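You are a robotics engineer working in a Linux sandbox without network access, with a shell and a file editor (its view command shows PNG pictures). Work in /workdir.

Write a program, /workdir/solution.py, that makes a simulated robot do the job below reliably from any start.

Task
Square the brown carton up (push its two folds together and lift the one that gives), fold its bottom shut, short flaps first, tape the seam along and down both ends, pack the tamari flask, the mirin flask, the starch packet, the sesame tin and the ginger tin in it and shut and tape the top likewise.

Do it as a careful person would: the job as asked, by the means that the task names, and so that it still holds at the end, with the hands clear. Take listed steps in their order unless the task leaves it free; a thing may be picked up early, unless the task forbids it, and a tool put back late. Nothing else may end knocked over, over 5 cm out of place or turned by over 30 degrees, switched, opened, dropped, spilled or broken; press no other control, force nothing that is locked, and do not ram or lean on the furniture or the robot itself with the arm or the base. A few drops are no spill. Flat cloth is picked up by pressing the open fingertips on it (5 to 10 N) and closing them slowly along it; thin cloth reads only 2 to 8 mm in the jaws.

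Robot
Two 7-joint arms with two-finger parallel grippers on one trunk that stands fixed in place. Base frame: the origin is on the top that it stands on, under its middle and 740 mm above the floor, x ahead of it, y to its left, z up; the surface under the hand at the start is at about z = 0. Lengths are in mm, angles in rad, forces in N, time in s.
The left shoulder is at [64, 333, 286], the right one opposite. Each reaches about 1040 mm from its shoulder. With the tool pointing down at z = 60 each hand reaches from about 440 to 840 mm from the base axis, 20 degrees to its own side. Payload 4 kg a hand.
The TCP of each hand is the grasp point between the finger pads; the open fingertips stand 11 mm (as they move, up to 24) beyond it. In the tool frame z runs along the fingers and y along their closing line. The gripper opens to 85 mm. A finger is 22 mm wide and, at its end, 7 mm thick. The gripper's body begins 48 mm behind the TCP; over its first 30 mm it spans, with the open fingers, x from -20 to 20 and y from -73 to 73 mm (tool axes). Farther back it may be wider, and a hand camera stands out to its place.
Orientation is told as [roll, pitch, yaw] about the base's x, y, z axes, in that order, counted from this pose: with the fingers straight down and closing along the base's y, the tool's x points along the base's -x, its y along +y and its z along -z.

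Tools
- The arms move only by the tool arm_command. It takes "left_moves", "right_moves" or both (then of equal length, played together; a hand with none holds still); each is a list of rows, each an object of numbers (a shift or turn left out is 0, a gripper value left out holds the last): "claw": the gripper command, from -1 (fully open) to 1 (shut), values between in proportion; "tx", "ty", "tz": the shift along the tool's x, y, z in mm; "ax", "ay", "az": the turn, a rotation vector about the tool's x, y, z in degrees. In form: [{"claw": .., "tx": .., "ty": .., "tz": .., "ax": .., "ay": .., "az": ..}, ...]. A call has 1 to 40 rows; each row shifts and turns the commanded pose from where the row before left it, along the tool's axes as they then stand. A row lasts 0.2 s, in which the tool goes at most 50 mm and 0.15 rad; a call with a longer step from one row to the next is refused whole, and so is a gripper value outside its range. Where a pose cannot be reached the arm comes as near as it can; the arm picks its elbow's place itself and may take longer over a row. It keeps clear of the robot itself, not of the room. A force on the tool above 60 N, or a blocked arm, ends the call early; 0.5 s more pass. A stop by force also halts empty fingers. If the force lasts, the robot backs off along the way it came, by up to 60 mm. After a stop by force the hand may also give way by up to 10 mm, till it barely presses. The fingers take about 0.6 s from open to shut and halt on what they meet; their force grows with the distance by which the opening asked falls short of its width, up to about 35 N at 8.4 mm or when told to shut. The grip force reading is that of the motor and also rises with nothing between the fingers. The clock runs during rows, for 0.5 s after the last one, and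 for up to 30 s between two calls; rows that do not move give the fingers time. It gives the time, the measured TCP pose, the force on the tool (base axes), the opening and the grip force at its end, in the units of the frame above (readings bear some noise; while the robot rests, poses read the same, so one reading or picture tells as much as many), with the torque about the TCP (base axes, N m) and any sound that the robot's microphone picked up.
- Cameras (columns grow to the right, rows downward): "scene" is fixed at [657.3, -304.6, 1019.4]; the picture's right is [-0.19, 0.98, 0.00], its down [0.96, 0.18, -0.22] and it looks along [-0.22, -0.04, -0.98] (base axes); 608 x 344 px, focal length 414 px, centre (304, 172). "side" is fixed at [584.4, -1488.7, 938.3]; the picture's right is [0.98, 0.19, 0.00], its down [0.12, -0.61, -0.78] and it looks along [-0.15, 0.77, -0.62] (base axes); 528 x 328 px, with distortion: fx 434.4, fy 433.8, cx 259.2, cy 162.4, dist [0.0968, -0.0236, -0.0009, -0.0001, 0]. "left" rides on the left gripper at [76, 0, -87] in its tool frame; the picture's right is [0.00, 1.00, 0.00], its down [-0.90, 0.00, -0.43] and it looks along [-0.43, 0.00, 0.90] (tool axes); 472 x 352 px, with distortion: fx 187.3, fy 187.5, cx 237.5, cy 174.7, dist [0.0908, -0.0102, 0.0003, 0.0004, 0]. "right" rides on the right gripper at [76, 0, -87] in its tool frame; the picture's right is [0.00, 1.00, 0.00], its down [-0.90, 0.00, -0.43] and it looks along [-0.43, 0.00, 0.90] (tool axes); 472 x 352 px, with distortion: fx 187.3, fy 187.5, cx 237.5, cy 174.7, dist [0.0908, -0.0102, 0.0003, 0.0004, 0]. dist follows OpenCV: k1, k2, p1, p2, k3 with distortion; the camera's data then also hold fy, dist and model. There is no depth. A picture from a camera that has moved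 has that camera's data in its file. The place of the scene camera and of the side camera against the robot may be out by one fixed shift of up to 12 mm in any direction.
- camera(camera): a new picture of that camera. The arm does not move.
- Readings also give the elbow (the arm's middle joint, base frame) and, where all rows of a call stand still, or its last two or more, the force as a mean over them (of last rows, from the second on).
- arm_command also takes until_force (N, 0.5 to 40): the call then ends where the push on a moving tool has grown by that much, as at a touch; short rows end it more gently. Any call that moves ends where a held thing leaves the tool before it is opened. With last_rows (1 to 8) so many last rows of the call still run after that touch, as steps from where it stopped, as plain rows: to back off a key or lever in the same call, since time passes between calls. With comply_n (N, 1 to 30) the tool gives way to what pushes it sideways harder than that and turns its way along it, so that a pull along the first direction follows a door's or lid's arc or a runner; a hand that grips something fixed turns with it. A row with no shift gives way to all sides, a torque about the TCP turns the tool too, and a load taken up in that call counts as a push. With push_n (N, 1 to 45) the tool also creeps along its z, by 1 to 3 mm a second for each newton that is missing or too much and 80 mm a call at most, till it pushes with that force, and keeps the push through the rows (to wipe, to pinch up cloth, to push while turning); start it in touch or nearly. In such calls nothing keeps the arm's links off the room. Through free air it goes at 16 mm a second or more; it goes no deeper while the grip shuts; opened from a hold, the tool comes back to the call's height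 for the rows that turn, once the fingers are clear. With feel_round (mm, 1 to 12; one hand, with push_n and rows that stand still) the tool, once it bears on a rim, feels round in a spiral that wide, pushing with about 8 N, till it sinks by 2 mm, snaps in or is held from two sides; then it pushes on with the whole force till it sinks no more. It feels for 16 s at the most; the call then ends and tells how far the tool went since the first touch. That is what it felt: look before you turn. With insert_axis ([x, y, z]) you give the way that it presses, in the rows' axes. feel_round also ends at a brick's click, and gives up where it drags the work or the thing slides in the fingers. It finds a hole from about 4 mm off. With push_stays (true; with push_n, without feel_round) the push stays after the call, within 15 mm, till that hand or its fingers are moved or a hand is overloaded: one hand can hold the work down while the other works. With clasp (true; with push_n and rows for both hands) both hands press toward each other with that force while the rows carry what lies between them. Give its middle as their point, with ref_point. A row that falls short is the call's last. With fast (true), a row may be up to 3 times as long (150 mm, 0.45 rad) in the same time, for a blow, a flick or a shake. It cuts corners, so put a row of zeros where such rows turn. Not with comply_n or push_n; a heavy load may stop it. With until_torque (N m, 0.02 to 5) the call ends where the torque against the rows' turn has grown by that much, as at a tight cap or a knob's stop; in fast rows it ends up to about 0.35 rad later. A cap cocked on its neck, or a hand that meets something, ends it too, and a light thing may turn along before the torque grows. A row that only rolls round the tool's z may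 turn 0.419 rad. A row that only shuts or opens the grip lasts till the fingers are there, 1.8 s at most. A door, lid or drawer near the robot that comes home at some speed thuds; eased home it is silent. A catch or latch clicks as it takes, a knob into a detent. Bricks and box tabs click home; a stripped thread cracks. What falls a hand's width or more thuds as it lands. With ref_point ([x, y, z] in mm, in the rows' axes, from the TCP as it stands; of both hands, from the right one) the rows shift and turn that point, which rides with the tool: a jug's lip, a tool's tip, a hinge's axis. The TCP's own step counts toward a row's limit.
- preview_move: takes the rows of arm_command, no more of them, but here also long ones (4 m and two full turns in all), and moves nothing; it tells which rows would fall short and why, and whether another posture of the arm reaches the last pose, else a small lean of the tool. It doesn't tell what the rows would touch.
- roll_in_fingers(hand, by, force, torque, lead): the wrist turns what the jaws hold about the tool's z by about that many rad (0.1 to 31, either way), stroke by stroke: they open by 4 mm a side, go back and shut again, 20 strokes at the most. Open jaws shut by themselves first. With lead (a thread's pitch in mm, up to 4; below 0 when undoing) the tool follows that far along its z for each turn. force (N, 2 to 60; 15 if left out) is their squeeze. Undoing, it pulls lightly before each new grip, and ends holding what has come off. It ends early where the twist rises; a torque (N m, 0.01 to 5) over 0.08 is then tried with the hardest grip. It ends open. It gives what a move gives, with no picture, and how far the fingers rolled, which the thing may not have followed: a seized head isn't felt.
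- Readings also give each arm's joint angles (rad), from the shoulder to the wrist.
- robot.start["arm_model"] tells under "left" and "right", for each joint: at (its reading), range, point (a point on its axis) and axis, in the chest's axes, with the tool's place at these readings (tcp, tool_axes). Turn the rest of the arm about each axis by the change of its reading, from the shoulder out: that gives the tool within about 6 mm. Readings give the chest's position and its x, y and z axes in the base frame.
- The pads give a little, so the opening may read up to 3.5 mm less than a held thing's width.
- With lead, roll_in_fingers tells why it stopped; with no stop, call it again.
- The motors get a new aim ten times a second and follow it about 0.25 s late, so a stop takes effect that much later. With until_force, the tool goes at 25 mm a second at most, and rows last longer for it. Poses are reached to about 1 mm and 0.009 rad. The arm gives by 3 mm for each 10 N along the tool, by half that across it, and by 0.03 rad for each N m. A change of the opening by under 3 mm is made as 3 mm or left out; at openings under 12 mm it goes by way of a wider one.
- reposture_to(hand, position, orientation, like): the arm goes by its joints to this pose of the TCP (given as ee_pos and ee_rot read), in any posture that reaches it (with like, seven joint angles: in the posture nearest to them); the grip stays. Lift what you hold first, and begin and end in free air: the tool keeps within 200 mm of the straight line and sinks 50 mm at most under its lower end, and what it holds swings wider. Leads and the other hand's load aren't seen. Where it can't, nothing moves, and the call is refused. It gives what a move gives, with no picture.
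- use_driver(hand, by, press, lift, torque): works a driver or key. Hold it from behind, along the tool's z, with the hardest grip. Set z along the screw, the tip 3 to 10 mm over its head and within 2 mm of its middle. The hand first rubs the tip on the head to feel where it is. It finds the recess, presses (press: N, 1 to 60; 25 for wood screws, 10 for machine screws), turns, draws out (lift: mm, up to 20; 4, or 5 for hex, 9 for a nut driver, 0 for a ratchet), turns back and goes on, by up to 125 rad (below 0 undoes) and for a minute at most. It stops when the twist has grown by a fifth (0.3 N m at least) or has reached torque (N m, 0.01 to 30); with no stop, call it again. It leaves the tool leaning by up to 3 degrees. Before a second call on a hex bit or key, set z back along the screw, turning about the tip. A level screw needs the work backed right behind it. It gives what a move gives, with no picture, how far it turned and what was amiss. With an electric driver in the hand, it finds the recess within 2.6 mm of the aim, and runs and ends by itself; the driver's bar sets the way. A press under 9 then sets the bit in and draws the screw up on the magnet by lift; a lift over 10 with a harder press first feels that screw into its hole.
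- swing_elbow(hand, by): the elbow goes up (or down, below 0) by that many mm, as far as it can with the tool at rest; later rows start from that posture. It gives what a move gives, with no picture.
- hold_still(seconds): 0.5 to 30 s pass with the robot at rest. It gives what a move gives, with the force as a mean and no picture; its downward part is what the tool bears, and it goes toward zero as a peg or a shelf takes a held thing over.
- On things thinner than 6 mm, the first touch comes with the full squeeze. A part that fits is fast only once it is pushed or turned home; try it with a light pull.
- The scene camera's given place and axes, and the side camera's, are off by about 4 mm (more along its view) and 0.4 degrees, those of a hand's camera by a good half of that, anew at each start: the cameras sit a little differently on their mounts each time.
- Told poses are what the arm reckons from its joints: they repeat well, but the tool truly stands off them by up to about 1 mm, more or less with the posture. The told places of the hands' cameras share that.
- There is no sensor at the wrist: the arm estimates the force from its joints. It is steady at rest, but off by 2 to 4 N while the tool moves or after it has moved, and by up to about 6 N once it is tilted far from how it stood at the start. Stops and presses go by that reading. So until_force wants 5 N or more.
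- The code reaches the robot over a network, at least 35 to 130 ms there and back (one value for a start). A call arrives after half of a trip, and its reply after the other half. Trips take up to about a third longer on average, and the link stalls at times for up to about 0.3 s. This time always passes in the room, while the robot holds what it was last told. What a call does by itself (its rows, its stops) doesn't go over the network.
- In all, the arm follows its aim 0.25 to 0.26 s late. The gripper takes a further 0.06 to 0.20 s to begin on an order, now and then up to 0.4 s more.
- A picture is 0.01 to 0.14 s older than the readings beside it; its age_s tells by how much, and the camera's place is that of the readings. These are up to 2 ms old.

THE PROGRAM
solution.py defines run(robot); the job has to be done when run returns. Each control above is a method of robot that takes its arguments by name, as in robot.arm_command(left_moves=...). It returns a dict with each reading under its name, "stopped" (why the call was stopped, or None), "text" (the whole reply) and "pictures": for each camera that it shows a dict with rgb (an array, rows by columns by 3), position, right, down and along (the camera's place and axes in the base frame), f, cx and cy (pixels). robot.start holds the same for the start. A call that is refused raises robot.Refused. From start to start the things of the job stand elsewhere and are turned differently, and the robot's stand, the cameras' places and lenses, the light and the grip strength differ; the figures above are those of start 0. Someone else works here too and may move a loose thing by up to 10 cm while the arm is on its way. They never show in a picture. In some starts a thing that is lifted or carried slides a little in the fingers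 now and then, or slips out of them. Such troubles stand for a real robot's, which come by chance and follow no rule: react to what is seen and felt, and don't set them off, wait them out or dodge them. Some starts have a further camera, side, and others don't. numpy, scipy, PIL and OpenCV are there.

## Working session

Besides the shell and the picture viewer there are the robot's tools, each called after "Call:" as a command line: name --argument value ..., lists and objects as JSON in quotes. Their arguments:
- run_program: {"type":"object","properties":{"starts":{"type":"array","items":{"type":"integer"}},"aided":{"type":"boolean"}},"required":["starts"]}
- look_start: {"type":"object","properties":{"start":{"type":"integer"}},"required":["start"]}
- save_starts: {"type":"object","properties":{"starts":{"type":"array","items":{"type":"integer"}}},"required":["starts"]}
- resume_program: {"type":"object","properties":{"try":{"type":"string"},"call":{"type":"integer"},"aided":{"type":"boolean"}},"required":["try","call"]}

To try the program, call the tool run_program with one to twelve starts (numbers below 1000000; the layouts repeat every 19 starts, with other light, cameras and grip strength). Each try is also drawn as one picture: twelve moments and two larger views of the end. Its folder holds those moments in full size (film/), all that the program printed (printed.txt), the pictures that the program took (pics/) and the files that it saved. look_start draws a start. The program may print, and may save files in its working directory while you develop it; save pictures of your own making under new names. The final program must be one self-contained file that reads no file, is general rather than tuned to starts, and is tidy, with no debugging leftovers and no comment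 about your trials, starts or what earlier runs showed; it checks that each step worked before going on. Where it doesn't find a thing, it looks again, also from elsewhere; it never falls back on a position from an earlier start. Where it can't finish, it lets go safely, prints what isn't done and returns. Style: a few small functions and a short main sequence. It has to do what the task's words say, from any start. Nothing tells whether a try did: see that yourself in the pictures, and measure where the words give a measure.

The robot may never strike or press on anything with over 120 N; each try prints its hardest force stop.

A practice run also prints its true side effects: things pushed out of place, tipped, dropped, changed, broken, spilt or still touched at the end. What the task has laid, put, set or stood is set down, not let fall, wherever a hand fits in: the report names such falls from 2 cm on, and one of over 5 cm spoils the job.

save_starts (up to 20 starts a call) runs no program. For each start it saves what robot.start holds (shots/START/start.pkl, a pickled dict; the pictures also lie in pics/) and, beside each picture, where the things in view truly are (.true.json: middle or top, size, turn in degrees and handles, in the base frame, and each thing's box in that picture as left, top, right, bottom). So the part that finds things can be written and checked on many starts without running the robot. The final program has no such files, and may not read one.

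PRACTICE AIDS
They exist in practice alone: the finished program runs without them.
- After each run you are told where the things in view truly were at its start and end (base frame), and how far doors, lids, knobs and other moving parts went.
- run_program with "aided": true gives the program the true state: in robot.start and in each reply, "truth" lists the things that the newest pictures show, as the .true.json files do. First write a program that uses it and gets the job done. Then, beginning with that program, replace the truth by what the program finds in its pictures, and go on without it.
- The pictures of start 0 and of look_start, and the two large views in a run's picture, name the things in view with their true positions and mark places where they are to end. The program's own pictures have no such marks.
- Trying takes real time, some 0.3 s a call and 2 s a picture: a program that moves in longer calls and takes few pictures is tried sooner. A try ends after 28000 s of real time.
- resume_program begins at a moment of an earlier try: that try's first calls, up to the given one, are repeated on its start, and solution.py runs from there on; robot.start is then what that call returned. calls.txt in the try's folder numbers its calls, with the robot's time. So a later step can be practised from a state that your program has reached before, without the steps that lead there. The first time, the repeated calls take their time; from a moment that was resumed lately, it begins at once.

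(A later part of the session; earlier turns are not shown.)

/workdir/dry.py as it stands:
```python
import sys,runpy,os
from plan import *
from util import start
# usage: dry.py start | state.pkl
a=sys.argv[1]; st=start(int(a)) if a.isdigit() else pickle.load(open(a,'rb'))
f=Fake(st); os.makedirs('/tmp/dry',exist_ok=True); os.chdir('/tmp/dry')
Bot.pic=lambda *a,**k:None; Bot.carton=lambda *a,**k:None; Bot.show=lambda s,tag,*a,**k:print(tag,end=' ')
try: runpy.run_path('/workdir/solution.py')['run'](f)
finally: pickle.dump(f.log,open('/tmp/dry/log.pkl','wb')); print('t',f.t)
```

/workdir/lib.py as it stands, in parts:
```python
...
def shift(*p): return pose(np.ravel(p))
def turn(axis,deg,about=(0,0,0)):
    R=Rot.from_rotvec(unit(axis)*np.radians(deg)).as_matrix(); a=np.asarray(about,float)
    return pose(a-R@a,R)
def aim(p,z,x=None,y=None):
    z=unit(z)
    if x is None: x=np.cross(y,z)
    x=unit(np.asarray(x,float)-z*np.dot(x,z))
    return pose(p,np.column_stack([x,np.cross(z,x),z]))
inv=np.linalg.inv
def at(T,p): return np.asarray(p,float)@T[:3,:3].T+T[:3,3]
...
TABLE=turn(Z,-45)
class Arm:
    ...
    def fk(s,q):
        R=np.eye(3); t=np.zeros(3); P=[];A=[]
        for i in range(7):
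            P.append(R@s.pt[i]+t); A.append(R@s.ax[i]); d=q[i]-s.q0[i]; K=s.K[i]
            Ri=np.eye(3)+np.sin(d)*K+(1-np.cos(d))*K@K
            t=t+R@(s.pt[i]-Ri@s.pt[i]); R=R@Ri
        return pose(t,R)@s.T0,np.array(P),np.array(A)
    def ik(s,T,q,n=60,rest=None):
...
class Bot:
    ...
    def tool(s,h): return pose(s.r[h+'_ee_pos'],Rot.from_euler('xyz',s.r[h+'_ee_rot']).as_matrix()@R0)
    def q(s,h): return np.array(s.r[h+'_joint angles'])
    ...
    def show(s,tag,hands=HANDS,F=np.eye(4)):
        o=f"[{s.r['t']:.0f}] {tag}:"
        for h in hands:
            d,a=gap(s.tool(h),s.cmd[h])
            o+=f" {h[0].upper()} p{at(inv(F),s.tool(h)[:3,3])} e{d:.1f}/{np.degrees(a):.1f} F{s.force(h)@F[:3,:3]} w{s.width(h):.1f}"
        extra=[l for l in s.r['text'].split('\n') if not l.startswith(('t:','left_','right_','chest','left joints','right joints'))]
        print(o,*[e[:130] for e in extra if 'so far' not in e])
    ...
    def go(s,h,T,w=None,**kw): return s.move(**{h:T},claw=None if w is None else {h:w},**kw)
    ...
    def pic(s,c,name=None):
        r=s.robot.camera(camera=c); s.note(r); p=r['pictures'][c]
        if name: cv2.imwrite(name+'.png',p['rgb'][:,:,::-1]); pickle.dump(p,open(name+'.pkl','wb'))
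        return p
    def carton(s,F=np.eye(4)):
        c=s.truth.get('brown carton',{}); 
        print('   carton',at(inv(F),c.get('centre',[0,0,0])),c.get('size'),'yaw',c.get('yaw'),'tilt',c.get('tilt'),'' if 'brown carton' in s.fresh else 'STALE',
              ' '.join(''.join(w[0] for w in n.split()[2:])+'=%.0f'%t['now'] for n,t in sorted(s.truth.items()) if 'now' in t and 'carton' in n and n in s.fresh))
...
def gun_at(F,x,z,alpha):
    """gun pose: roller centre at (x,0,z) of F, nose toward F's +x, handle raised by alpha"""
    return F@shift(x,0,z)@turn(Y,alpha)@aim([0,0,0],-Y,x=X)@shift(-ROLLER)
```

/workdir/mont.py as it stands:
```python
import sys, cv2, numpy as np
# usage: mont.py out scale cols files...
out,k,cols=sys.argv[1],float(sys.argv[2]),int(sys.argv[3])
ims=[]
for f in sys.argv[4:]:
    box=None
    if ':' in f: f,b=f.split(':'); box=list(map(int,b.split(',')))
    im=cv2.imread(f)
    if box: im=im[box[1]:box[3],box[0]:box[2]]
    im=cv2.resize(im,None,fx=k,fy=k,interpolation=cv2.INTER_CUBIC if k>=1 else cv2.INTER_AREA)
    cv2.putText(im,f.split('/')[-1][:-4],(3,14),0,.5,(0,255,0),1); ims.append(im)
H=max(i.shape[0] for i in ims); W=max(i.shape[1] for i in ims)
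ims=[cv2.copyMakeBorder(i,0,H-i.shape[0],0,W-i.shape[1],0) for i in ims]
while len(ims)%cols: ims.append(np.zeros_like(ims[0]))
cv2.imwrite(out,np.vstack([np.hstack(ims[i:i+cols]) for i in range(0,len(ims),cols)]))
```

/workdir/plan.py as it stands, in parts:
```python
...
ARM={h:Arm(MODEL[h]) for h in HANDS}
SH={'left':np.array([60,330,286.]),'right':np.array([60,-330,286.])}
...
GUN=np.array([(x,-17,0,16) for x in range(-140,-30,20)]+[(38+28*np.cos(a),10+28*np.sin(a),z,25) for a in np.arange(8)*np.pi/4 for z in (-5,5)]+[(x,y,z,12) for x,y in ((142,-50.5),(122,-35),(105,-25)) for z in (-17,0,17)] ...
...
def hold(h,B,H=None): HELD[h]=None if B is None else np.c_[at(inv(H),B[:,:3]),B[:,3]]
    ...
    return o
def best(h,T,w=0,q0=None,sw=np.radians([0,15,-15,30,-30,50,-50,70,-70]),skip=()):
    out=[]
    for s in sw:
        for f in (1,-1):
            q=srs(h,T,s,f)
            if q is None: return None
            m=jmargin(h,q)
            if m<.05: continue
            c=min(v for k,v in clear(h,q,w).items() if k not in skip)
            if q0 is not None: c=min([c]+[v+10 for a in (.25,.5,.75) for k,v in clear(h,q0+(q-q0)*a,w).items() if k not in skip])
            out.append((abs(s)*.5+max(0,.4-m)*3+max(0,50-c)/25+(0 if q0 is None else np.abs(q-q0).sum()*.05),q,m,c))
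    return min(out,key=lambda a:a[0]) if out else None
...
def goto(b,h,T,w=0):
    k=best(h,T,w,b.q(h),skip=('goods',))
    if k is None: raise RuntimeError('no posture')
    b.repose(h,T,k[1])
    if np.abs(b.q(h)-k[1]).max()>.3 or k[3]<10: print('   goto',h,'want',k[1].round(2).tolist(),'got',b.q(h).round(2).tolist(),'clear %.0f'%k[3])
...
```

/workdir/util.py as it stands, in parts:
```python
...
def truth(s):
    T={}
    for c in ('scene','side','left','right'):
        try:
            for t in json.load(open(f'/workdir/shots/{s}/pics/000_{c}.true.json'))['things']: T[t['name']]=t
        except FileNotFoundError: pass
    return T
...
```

View /workdir/v/c1.png

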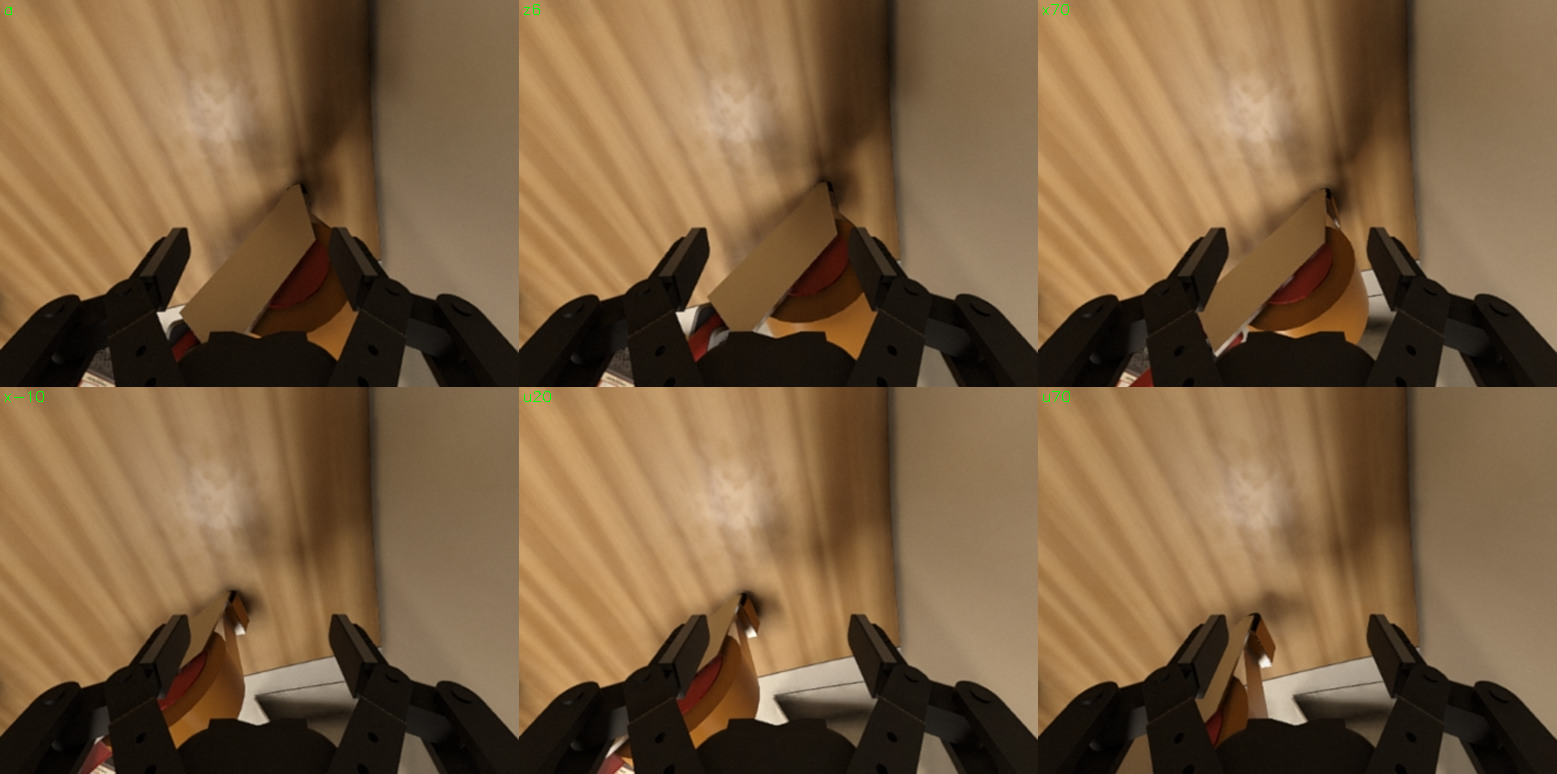

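```bash
cd /workdir; cat > solution.py <<'E'
import sys; sys.path.insert(0,'/workdir')
from plan import *
def run(robot):
    b=Bot(robot)
    H=shift(-55,-17,0)@turn(Y,-43)@aim([0,0,0],-Z,x=X)
    F=TABLE@shift(781,-92,13)@turn(Z,35); hold('right',GUN,H)
    def g(x,z,a,**kw): b.go('right',gun_at(F,x,z,a)@H,**kw)
    def st(tag):
        b.show(tag,['right'],F); b.pic('side',tag)
        if b.real: b.carton(F); print([b.truth[n] for n in b.fresh if 'tape' in n and 'gun' not in n])
    g(120,150,45); print(b.q('right').round(2).tolist())
    g(120,25,45,wait=3)
    st('a')
    for z in (10,4): g(120,z,45,step=3,wait=3); st(f'z{z}')
    for x in (110,80,20): g(x,4,45,step=5,wait=3); st(f'x{x}')
    for z in (20,60): g(20,z,45,step=5,wait=3); st(f'u{z}')
E
python dry.py 1 | tr '\n' ' '
```

```text
[-1.17, 0.68, -0.12, 1.36, -0.91, 1.58, -0.1] a z10 z4 x110 x80    ! 6 r.goods 23 x20    ! 7 r.goods 23 u20 u60 t 20.89999999999997 
```

Call:
resume_program --try "014_start1" --call 10 --aided true

```text
start 1: the program ran to its end; ended at 43 s after 17 calls; force stops 0; side effects: tape gun is still touched; picture: runs/021_start1/film.png
truly, at the start (base frame, mm): brown carton middle [427.0, -583.0, 2.0], turned -30.0 degrees; tamari flask middle [279.0, -423.0, 17.0], turned 156.0 degrees; brown carton inside top [406.0, -619.0, 74.0], turned -30.0 degrees; mirin flask middle [372.0, -335.0, 17.0], turned 154.0 degrees; starch packet middle [532.0, -375.0, 18.0], turned -147.0 degrees; sesame tin middle [458.0, -278.0, 19.0], turned -152.0 degrees; ginger tin middle [243.0, -510.0, 20.0], turned 68.0 degrees; brown carton left bottom flap middle [361.0, -636.0, 8.0], turned to 0.0 degrees (shut 90.0, open 0.0); brown carton left wall middle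 [402.0, -568.0, 8.0], turned to 2.0 degrees (shut 90.0, open 0.0); brown carton front bottom flap middle [385.0, -655.0, 2.0], turned to 0.0 degrees (shut 90.0, open 0.0); brown carton back bottom flap middle [505.0, -726.0, 11.0], turned to 0.0 degrees (shut 90.0, open 0.0); brown carton back wall middle [548.0, -654.0, 11.0], turned to 178.0 degrees (shut 90.0, open 0.0); brown carton left top flap middle [442.0, -499.0, 8.0], turned to 0.0 degrees (shut 90.0, open 0.0); brown carton front top flap middle [470.0, -511.0, 2.0], turned to 0.0 degrees (shut 90.0, open 0.0); brown carton back top flap middle [591.0, -582.0, 11.0], turned to 0.0 degrees (shut 90.0, open 0.0); red tape gun middle [701.0, -727.0, 29.0], turned 45.0 degrees
truly, at the end (base frame, mm): brown carton middle [427.0, -583.0, 2.0], turned -30.0 degrees; tamari flask middle [279.0, -423.0, 17.0], turned 156.0 degrees; brown carton inside top [406.0, -619.0, 74.0], turned -30.0 degrees; mirin flask middle [372.0, -335.0, 17.0], turned 154.0 degrees; starch packet middle [532.0, -375.0, 18.0], turned -147.0 degrees; sesame tin middle [458.0, -278.0, 19.0], turned -152.0 degrees; ginger tin middle [243.0, -510.0, 20.0], turned 68.0 degrees; red tape gun middle [443.0, -616.0, 210.0], turned -16.0 degrees; brown carton left wall middle [402.0, -568.0, 8.0], turned to 2.0 degrees (shut 90.0, open 0.0); brown carton left bottom flap middle [361.0, -636.0, 8.0], turned to 0.0 degrees (shut 90.0, open 0.0); brown carton front bottom flap middle [385.0, -655.0, 2.0], turned to 0.0 degrees (shut 90.0, open 0.0); brown carton left top flap middle [442.0, -499.0, 8.0], turned to 0.0 degrees (shut 90.0, open 0.0); brown carton front top flap middle [470.0, -511.0, 2.0], turned to 0.0 degrees (shut 90.0,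 open 0.0); brown carton back wall middle [548.0, -654.0, 11.0], turned to 178.0 degrees (shut 90.0, open 0.0); brown carton back bottom flap middle [505.0, -726.0, 11.0], turned to 0.0 degrees (shut 90.0, open 0.0); brown carton back top flap middle [591.0, -582.0, 11.0], turned to 0.0 degrees (shut 90.0, open 0.0)
truly, parts that move: brown carton left bottom flap turns from 90 (shut) to 0 (open) degrees: 0 at the start, 0 to 0 on the way, 0 at the end; brown carton left wall turns from 90 (shut) to 0 (open) degrees: 2 at the start, 2 to 2 on the way, 2 at the end; brown carton front bottom flap turns from 90 (shut) to 0 (open) degrees: 0 at the start, 0 to 0 on the way, 0 at the end; brown carton back bottom flap turns from 90 (shut) to 0 (open) degrees: 0 at the start, 0 to 0 on the way, 0 at the end; brown carton back wall turns from 90 (shut) to 0 (open) degrees: 178 at the start, 178 to 178 on the way, 178 at the end; brown carton left top flap turns from 90 (shut) to 0 (open) degrees: 0 at the start, 0 to 0 on the way, 0 at the end; brown carton front top flap turns from 90 (shut) to 0 (open) degrees: 0 at the start, 0 to 0 on the way, 0 at the end; brown carton back top flap turns from 90 (shut) to 0 (open) degrees: 0 at the start, 0 to 0 on the way, 0 at the end
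[-1.15, 0.68, -0.08, 1.36, -0.94, 1.6, -0.09]
[26] a: R p[  4.4  -0.1 186.8] e1.2/0.4 F[ 0.3  0.6 -6.2] w22.0
   carton [-65.2  23.3 -11. ] [200.0, 96.0, 4.0] yaw -30.0 tilt 0  bbf=0 btf=0 bw=178 fbf=0 ftf=0 lbf=0 ltf=0 lw=2
[]
[28] z10: R p[  4.7  -0.2 172.2] e0.9/0.5 F[-0.1 -0.8 -5.8] w22.0
   carton [-65.2  23.3 -10. ] [200.0, 96.0, 4.0] yaw -30.0 tilt 0  bbf=0 btf=0 bw=178 fbf=-0 ftf=-0 lbf=0 ltf=0 lw=2
[]
[30] z4: R p[  4.9  -0.6 167.4] e0.8/1.4 F[-1.9  0.4  1.2] w22.0
   carton [-64.3  23.5  -8. ] [200.0, 96.0, 4.0] yaw -30.0 tilt 2  bbf=0 btf=0 bw=178 fbf=-0 ftf=-0 lbf=0 ltf=0 lw=2
[]
[31] x110: R p[ -5.4  -0.6 167.8] e1.1/1.4 F[ 1.3 -0.2 -2. ] w22.0
   carton [-64.3  23.5  -8. ] [200.0, 96.0, 4.0] yaw -30.0 tilt 2  bbf=0 btf=0 bw=178 fbf=-0 ftf=-0 lbf=0 ltf=0 lw=2
[]
[34] x80: R p[-35.   -1.3 167.6] e1.6/1.9 F[ 1.4 -0.1  0. ] w22.0
   carton [-64.3  23.5  -8. ] [200.0, 96.0, 4.0] yaw -30.0 tilt 2  bbf=0 btf=0 bw=178 fbf=-0 ftf=-0 lbf=0 ltf=0 lw=2
[]
[38] x20: R p[-94.3  -0.4 168.7] e2.2/2.0 F[ 1.5 -0.9 -0.8] w22.0
   carton [-65.2  23.3 -11. ] [200.0, 96.0, 4.0] yaw -30.0 tilt 0  bbf=0 btf=0 bw=178 fbf=0 ftf=0 lbf=0 ltf=0 lw=2
[]
[40] u20: R p[-95.3   0.1 182.3] e0.8/0.4 F[-0.4 -0.8 -8.6] w22.0
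   carton [-65.2  23.3 -11. ] [200.0, 96.0, 4.0] yaw -30.0 tilt 0  bbf=0 btf=0 bw=178 fbf=0 ftf=0 lbf=0 ltf=0 lw=2
[]
[43] u60: R p[-94.9   0.2 222.9] e0.8/0.4 F[-0.2  0.4 -8.7] w22.0
   carton [-65.2  23.3 -11. ] [200.0, 96.0, 4.0] yaw -30.0 tilt 0  bbf=0 btf=0 bw=178 fbf=0 ftf=0 lbf=0 ltf=0 lw=2
[]
```

```bash
cd /workdir; python mont.py v/c1.png 3 4 runs/021_start1/{z4,x80,x20,u60}.png:200,130,370,300
```

```text
(no output)
```

View /workdir/v/c1.png

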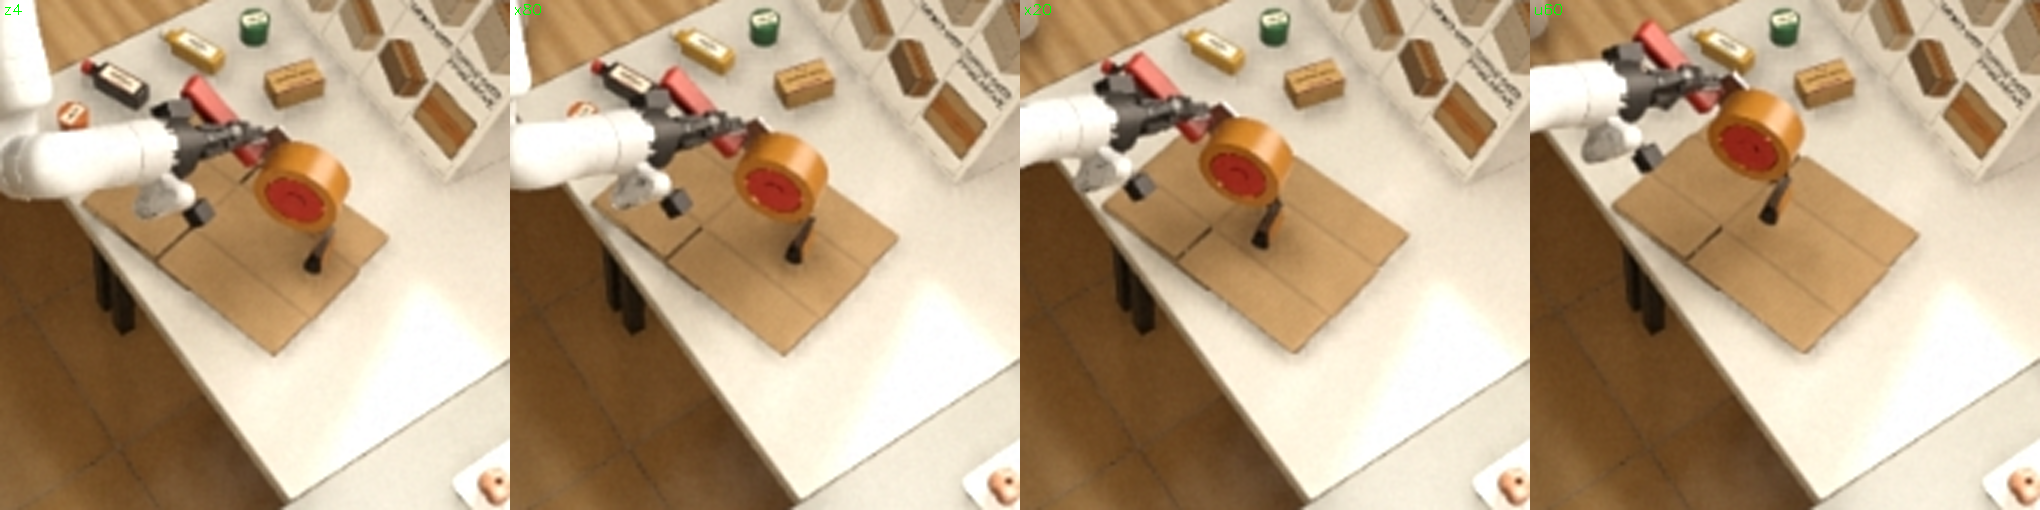

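```bash
cd /workdir; cat >> lib.py <<'E'
def gun_hand(x,z,a): return shift(x,-17,z)@turn(Y,-a)@aim([0,0,0],-Z,x=X)
def gun_in_hand(b,h='right'):
    if not b.real: return gun_hand(-55,0,43)
    b.pic(h); t=b.truth['red tape gun']; c,k=at(inv(b.tool(h)),[t['centre'],t['handles'][0]])
    d=c-k; a=np.degrees(np.arctan2(d[2],d[0])); H=gun_hand(0,0,a); e=-at(H,c)
    print('in hand',e,'angle %.1f'%a,'d',d); return gun_hand(e[0],e[2],a)
E
cat > solution.py <<'E'
import sys; sys.path.insert(0,'/workdir')
from plan import *
def run(robot):
    b=Bot(robot)
    H=gun_in_hand(b)
    F=TABLE@shift(781,-92,13)@turn(Z,35); hold('right',GUN,H)
    def g(x,z,a,**kw): b.go('right',gun_at(F,x,z,a)@H,**kw)
    def st(tag,pic=True):
        b.show(tag,['right'],F)
        if pic: b.pic('side',tag); b.carton(F)
    g(40,150,45); H=gun_in_hand(b)
    for a in (20,70,100,122):
        g(40,30,a,wait=3); st('free',0)
        g(40,-3,a,step=4,wait=8); st('press',0)
        g(0,-3,a,step=5,wait=3); st(f'pull',0)
        g(0,40,a,step=5,wait=3); st(f'a{a}')
E
python dry.py 1 | tr '\n' ' '
```

```text
free    ! 2 r.goods 9 press    ! 3 r.goods -7 pull    ! 4 r.goods -3 a20    ! 5 r.goods 19 free press    ! 7 r.goods 9 pull    ! 8 r.goods 9 a70    ! 9 r.goods 17; r.joint 4 [-0.94, 1.22, -0.64, 0.39, -0.15, 2.01, -1.23] SHORT [[-0.85, 1.2, -0.27, 0.39, -0.44, 2.01, -1.26]] t 28.999999999999943 Traceback (most recent call last):
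  File "/workdir/dry.py", line 8, in <module>
    try: runpy.run_path('/workdir/solution.py')['run'](f)
         ~~~~~~~~~~~~~~~~~~~~~~~~~~~~~~~~~~~~~~~~~~~~~^^^
  File "/workdir/solution.py", line 13, in run
    g(40,30,a,wait=3); st('free',0)
    ~^^^^^^^^^^^^^^^^
  File "/workdir/solution.py", line 7, in g
    def g(x,z,a,**kw): b.go('right',gun_at(F,x,z,a)@H,**kw)
                       ~~~~^^^^^^^^^^^^^^^^^^^^^^^^^^^^^^^^
  File "/workdir/lib.py", line 113, in go
    def go(s,h,T,w=None,**kw): return s.move(**{h:T},claw=None if w is None else {h:w},**kw)
                                      ~~~~~~^^^^^^^^^^^^^^^^^^^^^^^^^^^^^^^^^^^^^^^^^^^^^^^^
  File "/workdir/lib.py", line 111, in move
    s.show('SHORT'); print([s.q(h).round(2).tolist() for h in seq]); raise RuntimeError('short')
                                                                     ^^^^^^^^^^^^^^^^^^^^^^^^^^^
RuntimeError: short
```

Call:
resume_program --try "014_start1" --call 10 --aided true

```text
start 1: the program crashed; ended at 51 s after 14 calls; force stops 0; side effects: tape gun is still touched; picture: runs/022_start1/film.png
truly, at the start (base frame, mm): brown carton middle [427.0, -583.0, 2.0], turned -30.0 degrees; tamari flask middle [279.0, -423.0, 17.0], turned 156.0 degrees; brown carton inside top [406.0, -619.0, 74.0], turned -30.0 degrees; mirin flask middle [372.0, -335.0, 17.0], turned 154.0 degrees; starch packet middle [532.0, -375.0, 18.0], turned -147.0 degrees; sesame tin middle [458.0, -278.0, 19.0], turned -152.0 degrees; ginger tin middle [243.0, -510.0, 20.0], turned 68.0 degrees; brown carton left bottom flap middle [361.0, -636.0, 8.0], turned to 0.0 degrees (shut 90.0, open 0.0); brown carton left wall middle [402.0, -568.0, 8.0], turned to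 2.0 degrees (shut 90.0, open 0.0); brown carton front bottom flap middle [385.0, -655.0, 2.0], turned to 0.0 degrees (shut 90.0, open 0.0); brown carton back bottom flap middle [505.0, -726.0, 11.0], turned to 0.0 degrees (shut 90.0, open 0.0); brown carton back wall middle [548.0, -654.0, 11.0], turned to 178.0 degrees (shut 90.0, open 0.0); brown carton left top flap middle [442.0, -499.0, 8.0], turned to 0.0 degrees (shut 90.0, open 0.0); brown carton front top flap middle [470.0, -511.0, 2.0], turned to 0.0 degrees (shut 90.0, open 0.0); brown carton back top flap middle [591.0, -582.0, 11.0], turned to 0.0 degrees (shut 90.0, open 0.0); red tape gun middle [701.0, -727.0, 29.0], turned 45.0 degrees
truly, at the end (base frame, mm): brown carton middle [427.0, -583.0, 2.0], turned -30.0 degrees; tamari flask middle [279.0, -423.0, 17.0], turned 156.0 degrees; brown carton inside top [406.0, -619.0, 74.0], turned -30.0 degrees; mirin flask middle [372.0, -335.0, 17.0], turned 154.0 degrees; starch packet middle [532.0, -375.0, 18.0], turned -147.0 degrees; sesame tin middle [458.0, -278.0, 19.0], turned -152.0 degrees; ginger tin middle [243.0, -510.0, 20.0], turned 68.0 degrees; red tape gun middle [574.0, -633.0, 179.0], turned -163.0 degrees; brown carton back wall middle [548.0, -654.0, 11.0], turned to 178.0 degrees (shut 90.0, open 0.0); brown carton back top flap middle [591.0, -582.0, 11.0], turned to 0.0 degrees (shut 90.0, open 0.0); brown carton back bottom flap middle [505.0, -726.0, 11.0], turned to 0.0 degrees (shut 90.0, open 0.0); brown carton front top flap middle [470.0, -511.0, 2.0], turned to 0.1 degrees (shut 90.0, open 0.0); brown carton left wall middle [401.0, -568.0, 8.0], turned to 2.0 degrees (shut 90.0, open 0.0); brown carton left top flap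 middle [442.0, -499.0, 8.0], turned to 0.0 degrees (shut 90.0, open 0.0); brown carton front bottom flap middle [385.0, -655.0, 2.0], turned to 0.0 degrees (shut 90.0, open 0.0); brown carton left bottom flap middle [361.0, -636.0, 8.0], turned to 0.0 degrees (shut 90.0, open 0.0)
truly, parts that move: brown carton left bottom flap turns from 90 (shut) to 0 (open) degrees: 0 at the start, 0 to 0 on the way, 0 at the end; brown carton left wall turns from 90 (shut) to 0 (open) degrees: 2 at the start, 2 to 2 on the way, 2 at the end; brown carton front bottom flap turns from 90 (shut) to 0 (open) degrees: 0 at the start, 0 to 0 on the way, 0 at the end; brown carton back bottom flap turns from 90 (shut) to 0 (open) degrees: 0 at the start, 0 to 0 on the way, 0 at the end; brown carton back wall turns from 90 (shut) to 0 (open) degrees: 178 at the start, 178 to 178 on the way, 178 at the end; brown carton left top flap turns from 90 (shut) to 0 (open) degrees: 0 at the start, 0 to 0 on the way, 0 at the end; brown carton front top flap turns from 90 (shut) to 0 (open) degrees: 0 at the start, 0 to 0.1 on the way, 0.1 at the end; brown carton back top flap turns from 90 (shut) to 0 (open) degrees: 0 at the start, 0 to 0 on the way, 0 at the end
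in hand [-55.   -0.7  -3.3] angle 38.7 d [ 72.4 -17.9  58. ]
in hand [-54.6  -0.4  -3.2] angle 38.9 d [ 72.7 -17.3  58.6]
[26] free: R p[-133.5    4.9  127.2] e2.3/0.2 F[ 0.3  0.1 -6.4] w22.0
[30] press: R p[-131.7    4.9   97.9] e3.2/2.8 F[-1.3 -0.1  2.7] w22.3
[33] pull: R p[-171.6    5.    98.1] e3.4/2.7 F[1.3 0.8 1. ] w22.3
[36] a20: R p[-172.4    5.   138. ] e2.2/0.2 F[-1.1 -0.2 -8.8] w22.0
   carton [-65.2  23.3 -11. ] [200.0, 96.0, 4.0] yaw -30.0 tilt 0  bbf=0 btf=0 bw=178 fbf=0 ftf=0 lbf=0 ltf=0 lw=2
[38] free: R p[  4.8   4.6 226.5] e1.5/0.5 F[ 0.   0.4 -6.9] w22.0
[42] press: R p[  5.5   4.8 205.1] e12.1/2.0 F[-1.4 -0.  15.6] w22.0
[45] pull: R p[-32.6   4.4 203.7] e11.1/3.2 F[ 4.1 -0.5 12.4] w22.3
[48] a70: R p[-36.2   4.7 235.4] e1.7/0.3 F[ 0.5  0.4 -7.4] w22.0
   carton [-65.2  23.3 -11. ] [200.0, 96.0, 4.0] yaw -30.0 tilt 0  bbf=0 btf=0 bw=178 fbf=0 ftf=0 lbf=0 ltf=0 lw=2
[51] SHORT: L p[372.4 -53.8 337.9] e0.1/0.0 F[0.3 0.1 0.1] w85.1 R p[ 559.6 -625.6  234.4] e0.0/0.0 F[ 0.7  0.  -6.5] w22.0 right hand out of reach, approached as far as the arm can: row 4 (row 4: joint 6 at its end (1 is at the shoulder); short by 35.0 
[[-0.93, 1.25, -0.51, 0.35, -0.32, 2.05, -1.22]]
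Traceback (most recent call last):
  File "solution.py", line 13, in run
    g(40,30,a,wait=3); st('free',0)
    ~^^^^^^^^^^^^^^^^
  File "solution.py", line 7, in g
    def g(x,z,a,**kw): b.go('right',gun_at(F,x,z,a)@H,**kw)
                       ~~~~^^^^^^^^^^^^^^^^^^^^^^^^^^^^^^^^
  File "/workdir/lib.py", line 113, in go
    def go(s,h,T,w=None,**kw): return s.move(**{h:T},claw=None if w is None else {h:w},**kw)
                                      ~~~~~~^^^^^^^^^^^^^^^^^^^^^^^^^^^^^^^^^^^^^^^^^^^^^^^^
  File "/workdir/lib.py", line 111, in move
    s.show('SHORT'); print([s.q(h).round(2).tolist() for h in seq]); raise RuntimeError('short')
                                                                     ^^^^^^^^^^^^^^^^^^^^^^^^^^^
RuntimeError: short
```

```bash
cd /workdir; python mont.py v/c1.png 3 4 runs/022_start1/{a20,a70}.png:200,130,370,300
```

```text
(no output)
```

View /workdir/v/c1.png

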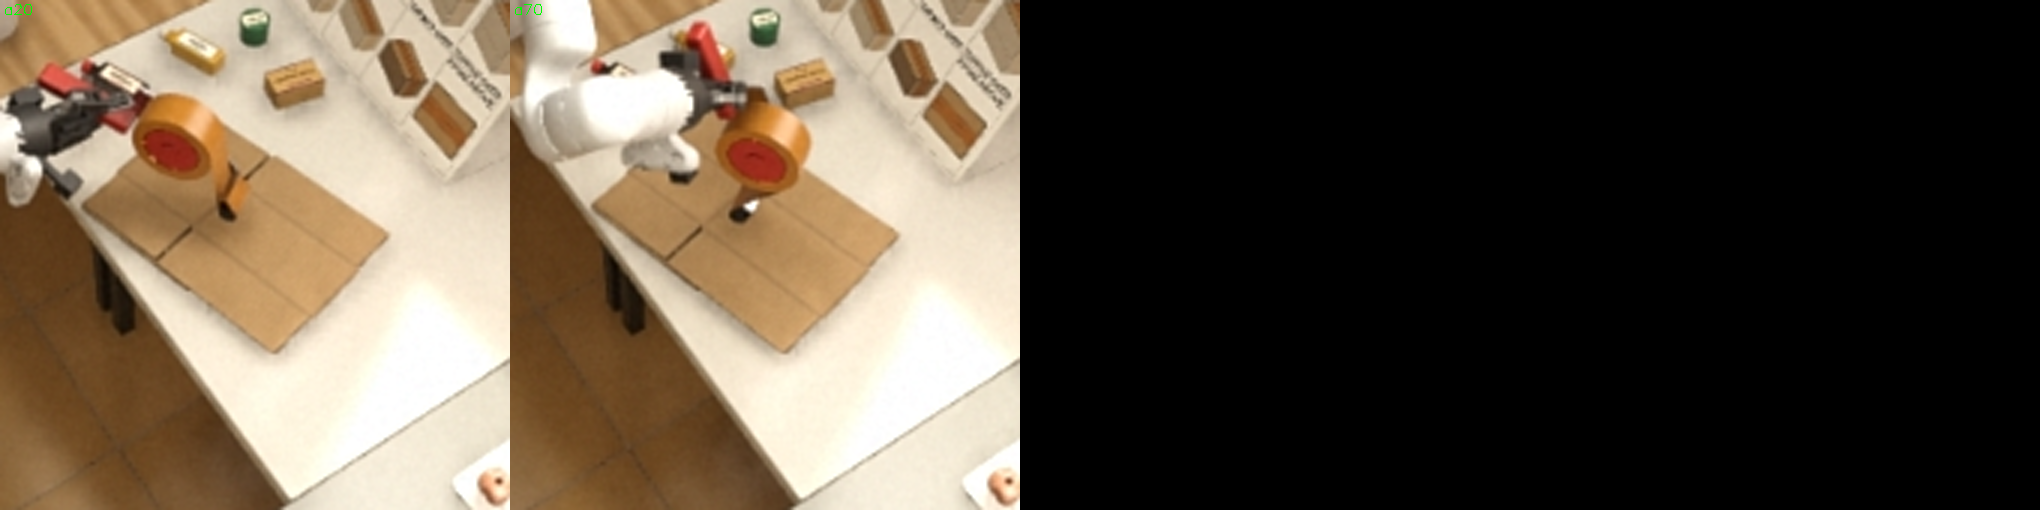

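```bash
cd /workdir; cat > solution.py <<'E'
import sys; sys.path.insert(0,'/workdir')
from plan import *
def run(robot):
    b=Bot(robot)
    H=gun_hand(-55,-3,39)
    C=TABLE@shift(781.5,-92,0)@turn(Z,15); hold('right',GUN,H)
    F=C@shift(60,0,13)@turn(Z,-90)
    def g(x,z,a,**kw): b.go('right',gun_at(F,x,z,a)@H,**kw)
    def st(tag,pic=True):
        b.show(tag,['right'],F)
        if pic: b.pic('side',tag); b.carton(F)
    goto(b,'right',gun_at(F,20,100,100)@H,22); H=gun_in_hand(b)
    for a,F in ((100,F),(125,F),(80,C@shift(-100,0,10)@turn(Z,-90))):
        g(20,40,a,wait=3); st('free',0)
        g(20,3,a,step=4,wait=8); st('press',0)
        g(-40,3,a,step=5,wait=3); st(f'pull',0)
        g(-40,40,a,step=5,wait=3); st(f'a{a}')
E
python dry.py 1 2>&1| tr '\n' ' '
```

```text
free press pull a100 free    ! 6 r.table 14 press    ! 7 r.table 14 pull    ! 8 r.table 19 a125    ! 9 r.goods -16; r.joint 6 [-2.58, -0.05, -1.84, 2.47, -2.74, 0.19, -0.15] free    ! 10 r.goods -33; r.joint 3 [-2.7, -0.15, -1.87, 2.5, -2.46, 0.32, -0.44] SHORT [[-2.66, -0.54, -1.52, 2.5, -1.94, 0.74, -0.99]] t 34.39999999999996 Traceback (most recent call last):   File "/workdir/dry.py", line 8, in <module>     try: runpy.run_path('/workdir/solution.py')['run'](f)          ~~~~~~~~~~~~~~~~~~~~~~~~~~~~~~~~~~~~~~~~~~~~~^^^   File "/workdir/solution.py", line 15, in run     g(20,3,a,step=4,wait=8); st('press',0)     ~^^^^^^^^^^^^^^^^^^^^^^   File "/workdir/solution.py", line 8, in g     def g(x,z,a,**kw): b.go('right',gun_at(F,x,z,a)@H,**kw)                        ~~~~^^^^^^^^^^^^^^^^^^^^^^^^^^^^^^^^   File "/workdir/lib.py", line 113, in go     def go(s,h,T,w=None,**kw): return s.move(**{h:T},claw=None if w is None else {h:w},**kw)                                       ~~~~~~^^^^^^^^^^^^^^^^^^^^^^^^^^^^^^^^^^^^^^^^^^^^^^^^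   File "/workdir/lib.py", line 111, in move     s.show('SHORT'); print([s.q(h).round(2).tolist() for h in seq]); raise RuntimeError('short')                                                                      ^^^^^^^^^^^^^^^^^^^^^^^^^^^ RuntimeError: short 
```

```bash
cd /workdir; python - <<'E'
s=open('solution.py').read()
s=s.replace("(80,C@shift(-100,0,10)@turn(Z,-90))):\n","(45,C@shift(-100,-20,10)@turn(Z,90))):\n        if a==45: b.go('right',shift(100,-100,100)@b.cmd['right']); goto(b,'right',gun_at(F,20,100,a)@H,22); H=gun_in_hand(b)\n")
open('solution.py','w').write(s)
E
python dry.py 1 2>&1| tr '\n' ' ' | cut -c1-600
```

```text
free press pull a100 free    ! 6 r.table 14 press    ! 7 r.table 14 pull    ! 8 r.table 19 a125 t 29.299999999999944 Traceback (most recent call last):   File "/workdir/dry.py", line 8, in <module>     try: runpy.run_path('/workdir/solution.py')['run'](f)          ~~~~~~~~~~~~~~~~~~~~~~~~~~~~~~~~~~~~~~~~~~~~~^^^   File "/workdir/solution.py", line 14, in run     if a==45: b.go('right',shift(100,-100,100)@b.cmd['right']); goto(b,'right',gun_at(F,20,100,a)@H,22); H=gun_in_hand(b)                                                                 ~~~~^^^^^^^^^^^^^^^^^^^^^^^^^^^^^^^^^^^   File "/work
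```

```bash
cd /workdir; sed -i 's/(45,C@shift(-100,-20,10)@turn(Z,90))/(45,C@shift(-100,-20,10)@turn(Z,82))/; s/goto(b,.right.,gun_at(F,20,100,a)@H,22)/goto(b,"right",gun_at(F,20,60,a)@H,22)/' solution.py; sed -i 's/^try: runpy.run_path(\(.*\))(f)$/try: runpy.run_path(\1)(f)\nexcept Exception as e:\n    import traceback; print("ERR",repr(e),[(l.name,l.lineno) for l in traceback.extract_tb(e.__traceback__)[1:]])/' dry.py; cat dry.py | tail -5; python - <<'E'
from plan import *
H=gun_hand(-55,-3,39); C=TABLE@shift(781.5,-92,0)@turn(Z,15)
for yaw in (90,80,70):
  for a in (45,60,30):
    T=gun_at(C@shift(-100,-20,10)@turn(Z,yaw),20,10,a)@H; W=T[:3,3]-310*T[:3,2]; k=best('right',T,22,skip=('goods',))
    print(yaw,a,np.linalg.norm(W-SH['right']),k and k[1].round(2).tolist())
E
```

```text
a=sys.argv[1]; st=start(int(a)) if a.isdigit() else pickle.load(open(a,'rb'))
f=Fake(st); os.makedirs('/tmp/dry',exist_ok=True); os.chdir('/tmp/dry')
Bot.pic=lambda *a,**k:None; Bot.carton=lambda *a,**k:None; Bot.show=lambda s,tag,*a,**k:print(tag,end=' ')
try: runpy.run_path('/workdir/solution.py')['run'](f)
finally: pickle.dump(f.log,open('/tmp/dry/log.pkl','wb')); print('t',f.t)
90 45 714.0084552835424 None
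90 60 688.6461901732067 None
90 30 745.031245254442 None
80 45 690.9451636810012 None
80 60 674.1070017171329 None
80 30 715.9562236663419 None
70 45 662.7325415170928 None
70 60 654.7728352957122 None
70 30 681.4692725253365 None
```

```bash
cd /workdir; python - <<'E'
s=open('dry.py').read()
s=s.replace("finally:","except Exception as e:\n    import traceback; print('ERR',repr(e),[(l.name,l.lineno) for l in traceback.extract_tb(e.__traceback__)[1:] if 'solution' in l.filename])\nfinally:")
open('dry.py','w').write(s)
s=open('solution.py').read()
s=s.replace(",(45,C@shift(-100,-20,10)@turn(Z,82))","")
open('solution.py','w').write(s)
E
python dry.py 1 2>&1| tr '\n' ' ' | cut -c1-600
```

```text
free press pull a100 free    ! 6 r.table 14 press    ! 7 r.table 14 pull    ! 8 r.table 19 a125 t 27.999999999999947 
```

Call:
resume_program --try "014_start1" --call 10 --aided true

```text
start 1: the program crashed; ended at 20 s after 1 calls; force stops 0; side effects: tape gun is still touched; picture: runs/023_start1/film.png
truly, at the start (base frame, mm): brown carton middle [427.0, -583.0, 2.0], turned -30.0 degrees; tamari flask middle [279.0, -423.0, 17.0], turned 156.0 degrees; brown carton inside top [406.0, -619.0, 74.0], turned -30.0 degrees; mirin flask middle [372.0, -335.0, 17.0], turned 154.0 degrees; starch packet middle [532.0, -375.0, 18.0], turned -147.0 degrees; sesame tin middle [458.0, -278.0, 19.0], turned -152.0 degrees; ginger tin middle [243.0, -510.0, 20.0], turned 68.0 degrees; brown carton left bottom flap middle [361.0, -636.0, 8.0], turned to 0.0 degrees (shut 90.0, open 0.0); brown carton left wall middle [402.0, -568.0, 8.0], turned to 2.0 degrees (shut 90.0, open 0.0); brown carton front bottom flap middle [385.0, -655.0, 2.0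], turned to 0.0 degrees (shut 90.0, open 0.0); brown carton back bottom flap middle [505.0, -726.0, 11.0], turned to 0.0 degrees (shut 90.0, open 0.0); brown carton back wall middle [548.0, -654.0, 11.0], turned to 178.0 degrees (shut 90.0, open 0.0); brown carton left top flap middle [442.0, -499.0, 8.0], turned to 0.0 degrees (shut 90.0, open 0.0); brown carton front top flap middle [470.0, -511.0, 2.0], turned to 0.0 degrees (shut 90.0, open 0.0); brown carton back top flap middle [591.0, -582.0, 11.0], turned to 0.0 degrees (shut 90.0, open 0.0); red tape gun middle [701.0, -727.0, 29.0], turned 45.0 degrees
truly, at the end (base frame, mm): brown carton middle [427.0, -583.0, 2.0], turned -30.0 degrees; tamari flask middle [279.0, -423.0, 17.0], turned 156.0 degrees; brown carton inside top [406.0, -619.0, 74.0], turned -30.0 degrees; mirin flask middle [372.0, -335.0, 17.0], turned 154.0 degrees; starch packet middle [532.0, -375.0, 18.0], turned -147.0 degrees; sesame tin middle [458.0, -278.0, 19.0], turned -152.0 degrees; ginger tin middle [243.0, -510.0, 20.0], turned 68.0 degrees; red tape gun middle [589.0, -671.0, 244.0], turned 33.0 degrees; brown carton back wall middle [548.0, -654.0, 11.0], turned to 178.0 degrees (shut 90.0, open 0.0); brown carton back bottom flap middle [505.0, -726.0, 11.0], turned to 0.0 degrees (shut 90.0, open 0.0); brown carton back top flap middle [591.0, -582.0, 11.0], turned to 0.0 degrees (shut 90.0, open 0.0); brown carton front bottom flap middle [385.0, -655.0, 2.0], turned to 0.0 degrees (shut 90.0, open 0.0); brown carton left wall middle [402.0, -568.0, 8.0], turned to 2.0 degrees (shut 90.0, open 0.0); brown carton left bottom flap middle [361.0, -636.0, 8.0], turned to 0.0 degrees (shut 90.0, open 0.0); brown carton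 front top flap middle [470.0, -511.0, 2.0], turned to 0.0 degrees (shut 90.0, open 0.0); brown carton left top flap middle [442.0, -499.0, 8.0], turned to 0.0 degrees (shut 90.0, open 0.0)
truly, parts that move: brown carton left bottom flap turns from 90 (shut) to 0 (open) degrees: 0 at the start, 0 to 0 on the way, 0 at the end; brown carton left wall turns from 90 (shut) to 0 (open) degrees: 2 at the start, 2 to 2 on the way, 2 at the end; brown carton front bottom flap turns from 90 (shut) to 0 (open) degrees: 0 at the start, 0 to 0 on the way, 0 at the end; brown carton back bottom flap turns from 90 (shut) to 0 (open) degrees: 0 at the start, 0 to 0 on the way, 0 at the end; brown carton back wall turns from 90 (shut) to 0 (open) degrees: 178 at the start, 178 to 178 on the way, 178 at the end; brown carton left top flap turns from 90 (shut) to 0 (open) degrees: 0 at the start, 0 to 0 on the way, 0 at the end; brown carton front top flap turns from 90 (shut) to 0 (open) degrees: 0 at the start, 0 to 0 on the way, 0 at the end; brown carton back top flap turns from 90 (shut) to 0 (open) degrees: 0 at the start, 0 to 0 on the way, 0 at the end
Traceback (most recent call last):
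  File "solution.py", line 12, in run
    goto(b,'right',gun_at(F,20,100,100)@H,22); H=gun_in_hand(b)
    ~~~~^^^^^^^^^^^^^^^^^^^^^^^^^^^^^^^^^^^^^
  File "/workdir/plan.py", line 81, in goto
    b.repose(h,T,k[1])
    ~~~~~~~~^^^^^^^^^^
  File "/workdir/lib.py", line 117, in repose
    s.r=s.robot.reposture_to(hand=h,position=[float(a) for a in T[:3,3]],orientation=[float(a) for a in Rot.from_matrix(T[:3,:3]@R0).as_euler('xyz')],**kw)
        ~~~~~~~~~~~~~~~~~~~~^^^^^^^^^^^^^^^^^^^^^^^^^^^^^^^^^^^^^^^^^^^^^^^^^^^^^^^^^^^^^^^^^^^^^^^^^^^^^^^^^^^^^^^^^^^^^^^^^^^^^^^^^^^^^^^^^^^^^^^^^^^^^^^
Refused: it found no way there; nothing moved
```

```bash
cd /workdir; cat >> plan.py <<'E'
def glide(b,h,T,w=0,q=None):
    """follow the tool path of a straight joint move"""
    if q is None:
        k=best(h,T,w,b.q(h),skip=('goods',))
        if k is None: raise RuntimeError('no posture')
        q=k[1]
    q,ok=ARM[h].ik(T,q); q0=b.q(h); n=int(np.abs(q-q0).max()/.07)+1
    b.go(h,[ARM[h].fk(q0+(q-q0)*(i+1)/n)[0] for i in range(n-1)]+[T])
    if np.abs(b.q(h)-q).max()>.3: print('   glide',h,'want',q.round(2).tolist(),'got',b.q(h).round(2).tolist())
E
sed -i "s/    goto(b,'right',gun_at(F,20,100,100)@H,22)/    glide(b,'right',gun_at(F,20,100,100)@H,22)/" solution.py
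python dry.py runs/023_start1/start.state 2>&1| tr '\n' ' ' | cut -c1-600
```

```text
   glide right want [-0.96, 0.3, 0.0, 1.94, 1.75, -0.45, 1.53] got [-1.8, 0.67, -1.3, 1.91, 1.21, 0.27, 2.34] free press pull a100 free    ! 6 r.table 14 press    ! 7 r.table 14 pull    ! 8 r.table 19 a125 t 29.09999999999994 
```

```bash
cd /workdir; python - <<'E'
s=open('plan.py').read()
s=s.replace("skip=()):\n    out=[]","skip=(),flips=(1,-1)):\n    out=[]").replace("for f in (1,-1):","for f in flips:")
s=s.replace("""        k=best(h,T,w,b.q(h),skip=('goods',))
        if k is None: raise RuntimeError('no posture')
        q=k[1]""","""        k=best(h,T,w,b.q(h),skip=('goods',),flips=(np.sign(b.q(h)[5]),))
        if k is None: raise RuntimeError('no posture')
        q=k[1]""")
open('plan.py','w').write(s)
E
python dry.py runs/023_start1/start.state 2>&1| tr '\n' ' ' | cut -c1-600
```

```text
free press pull a100 free    ! 7 r.table 14 press    ! 8 r.table 14 pull    ! 9 r.table 19 a125 t 33.59999999999995 
```

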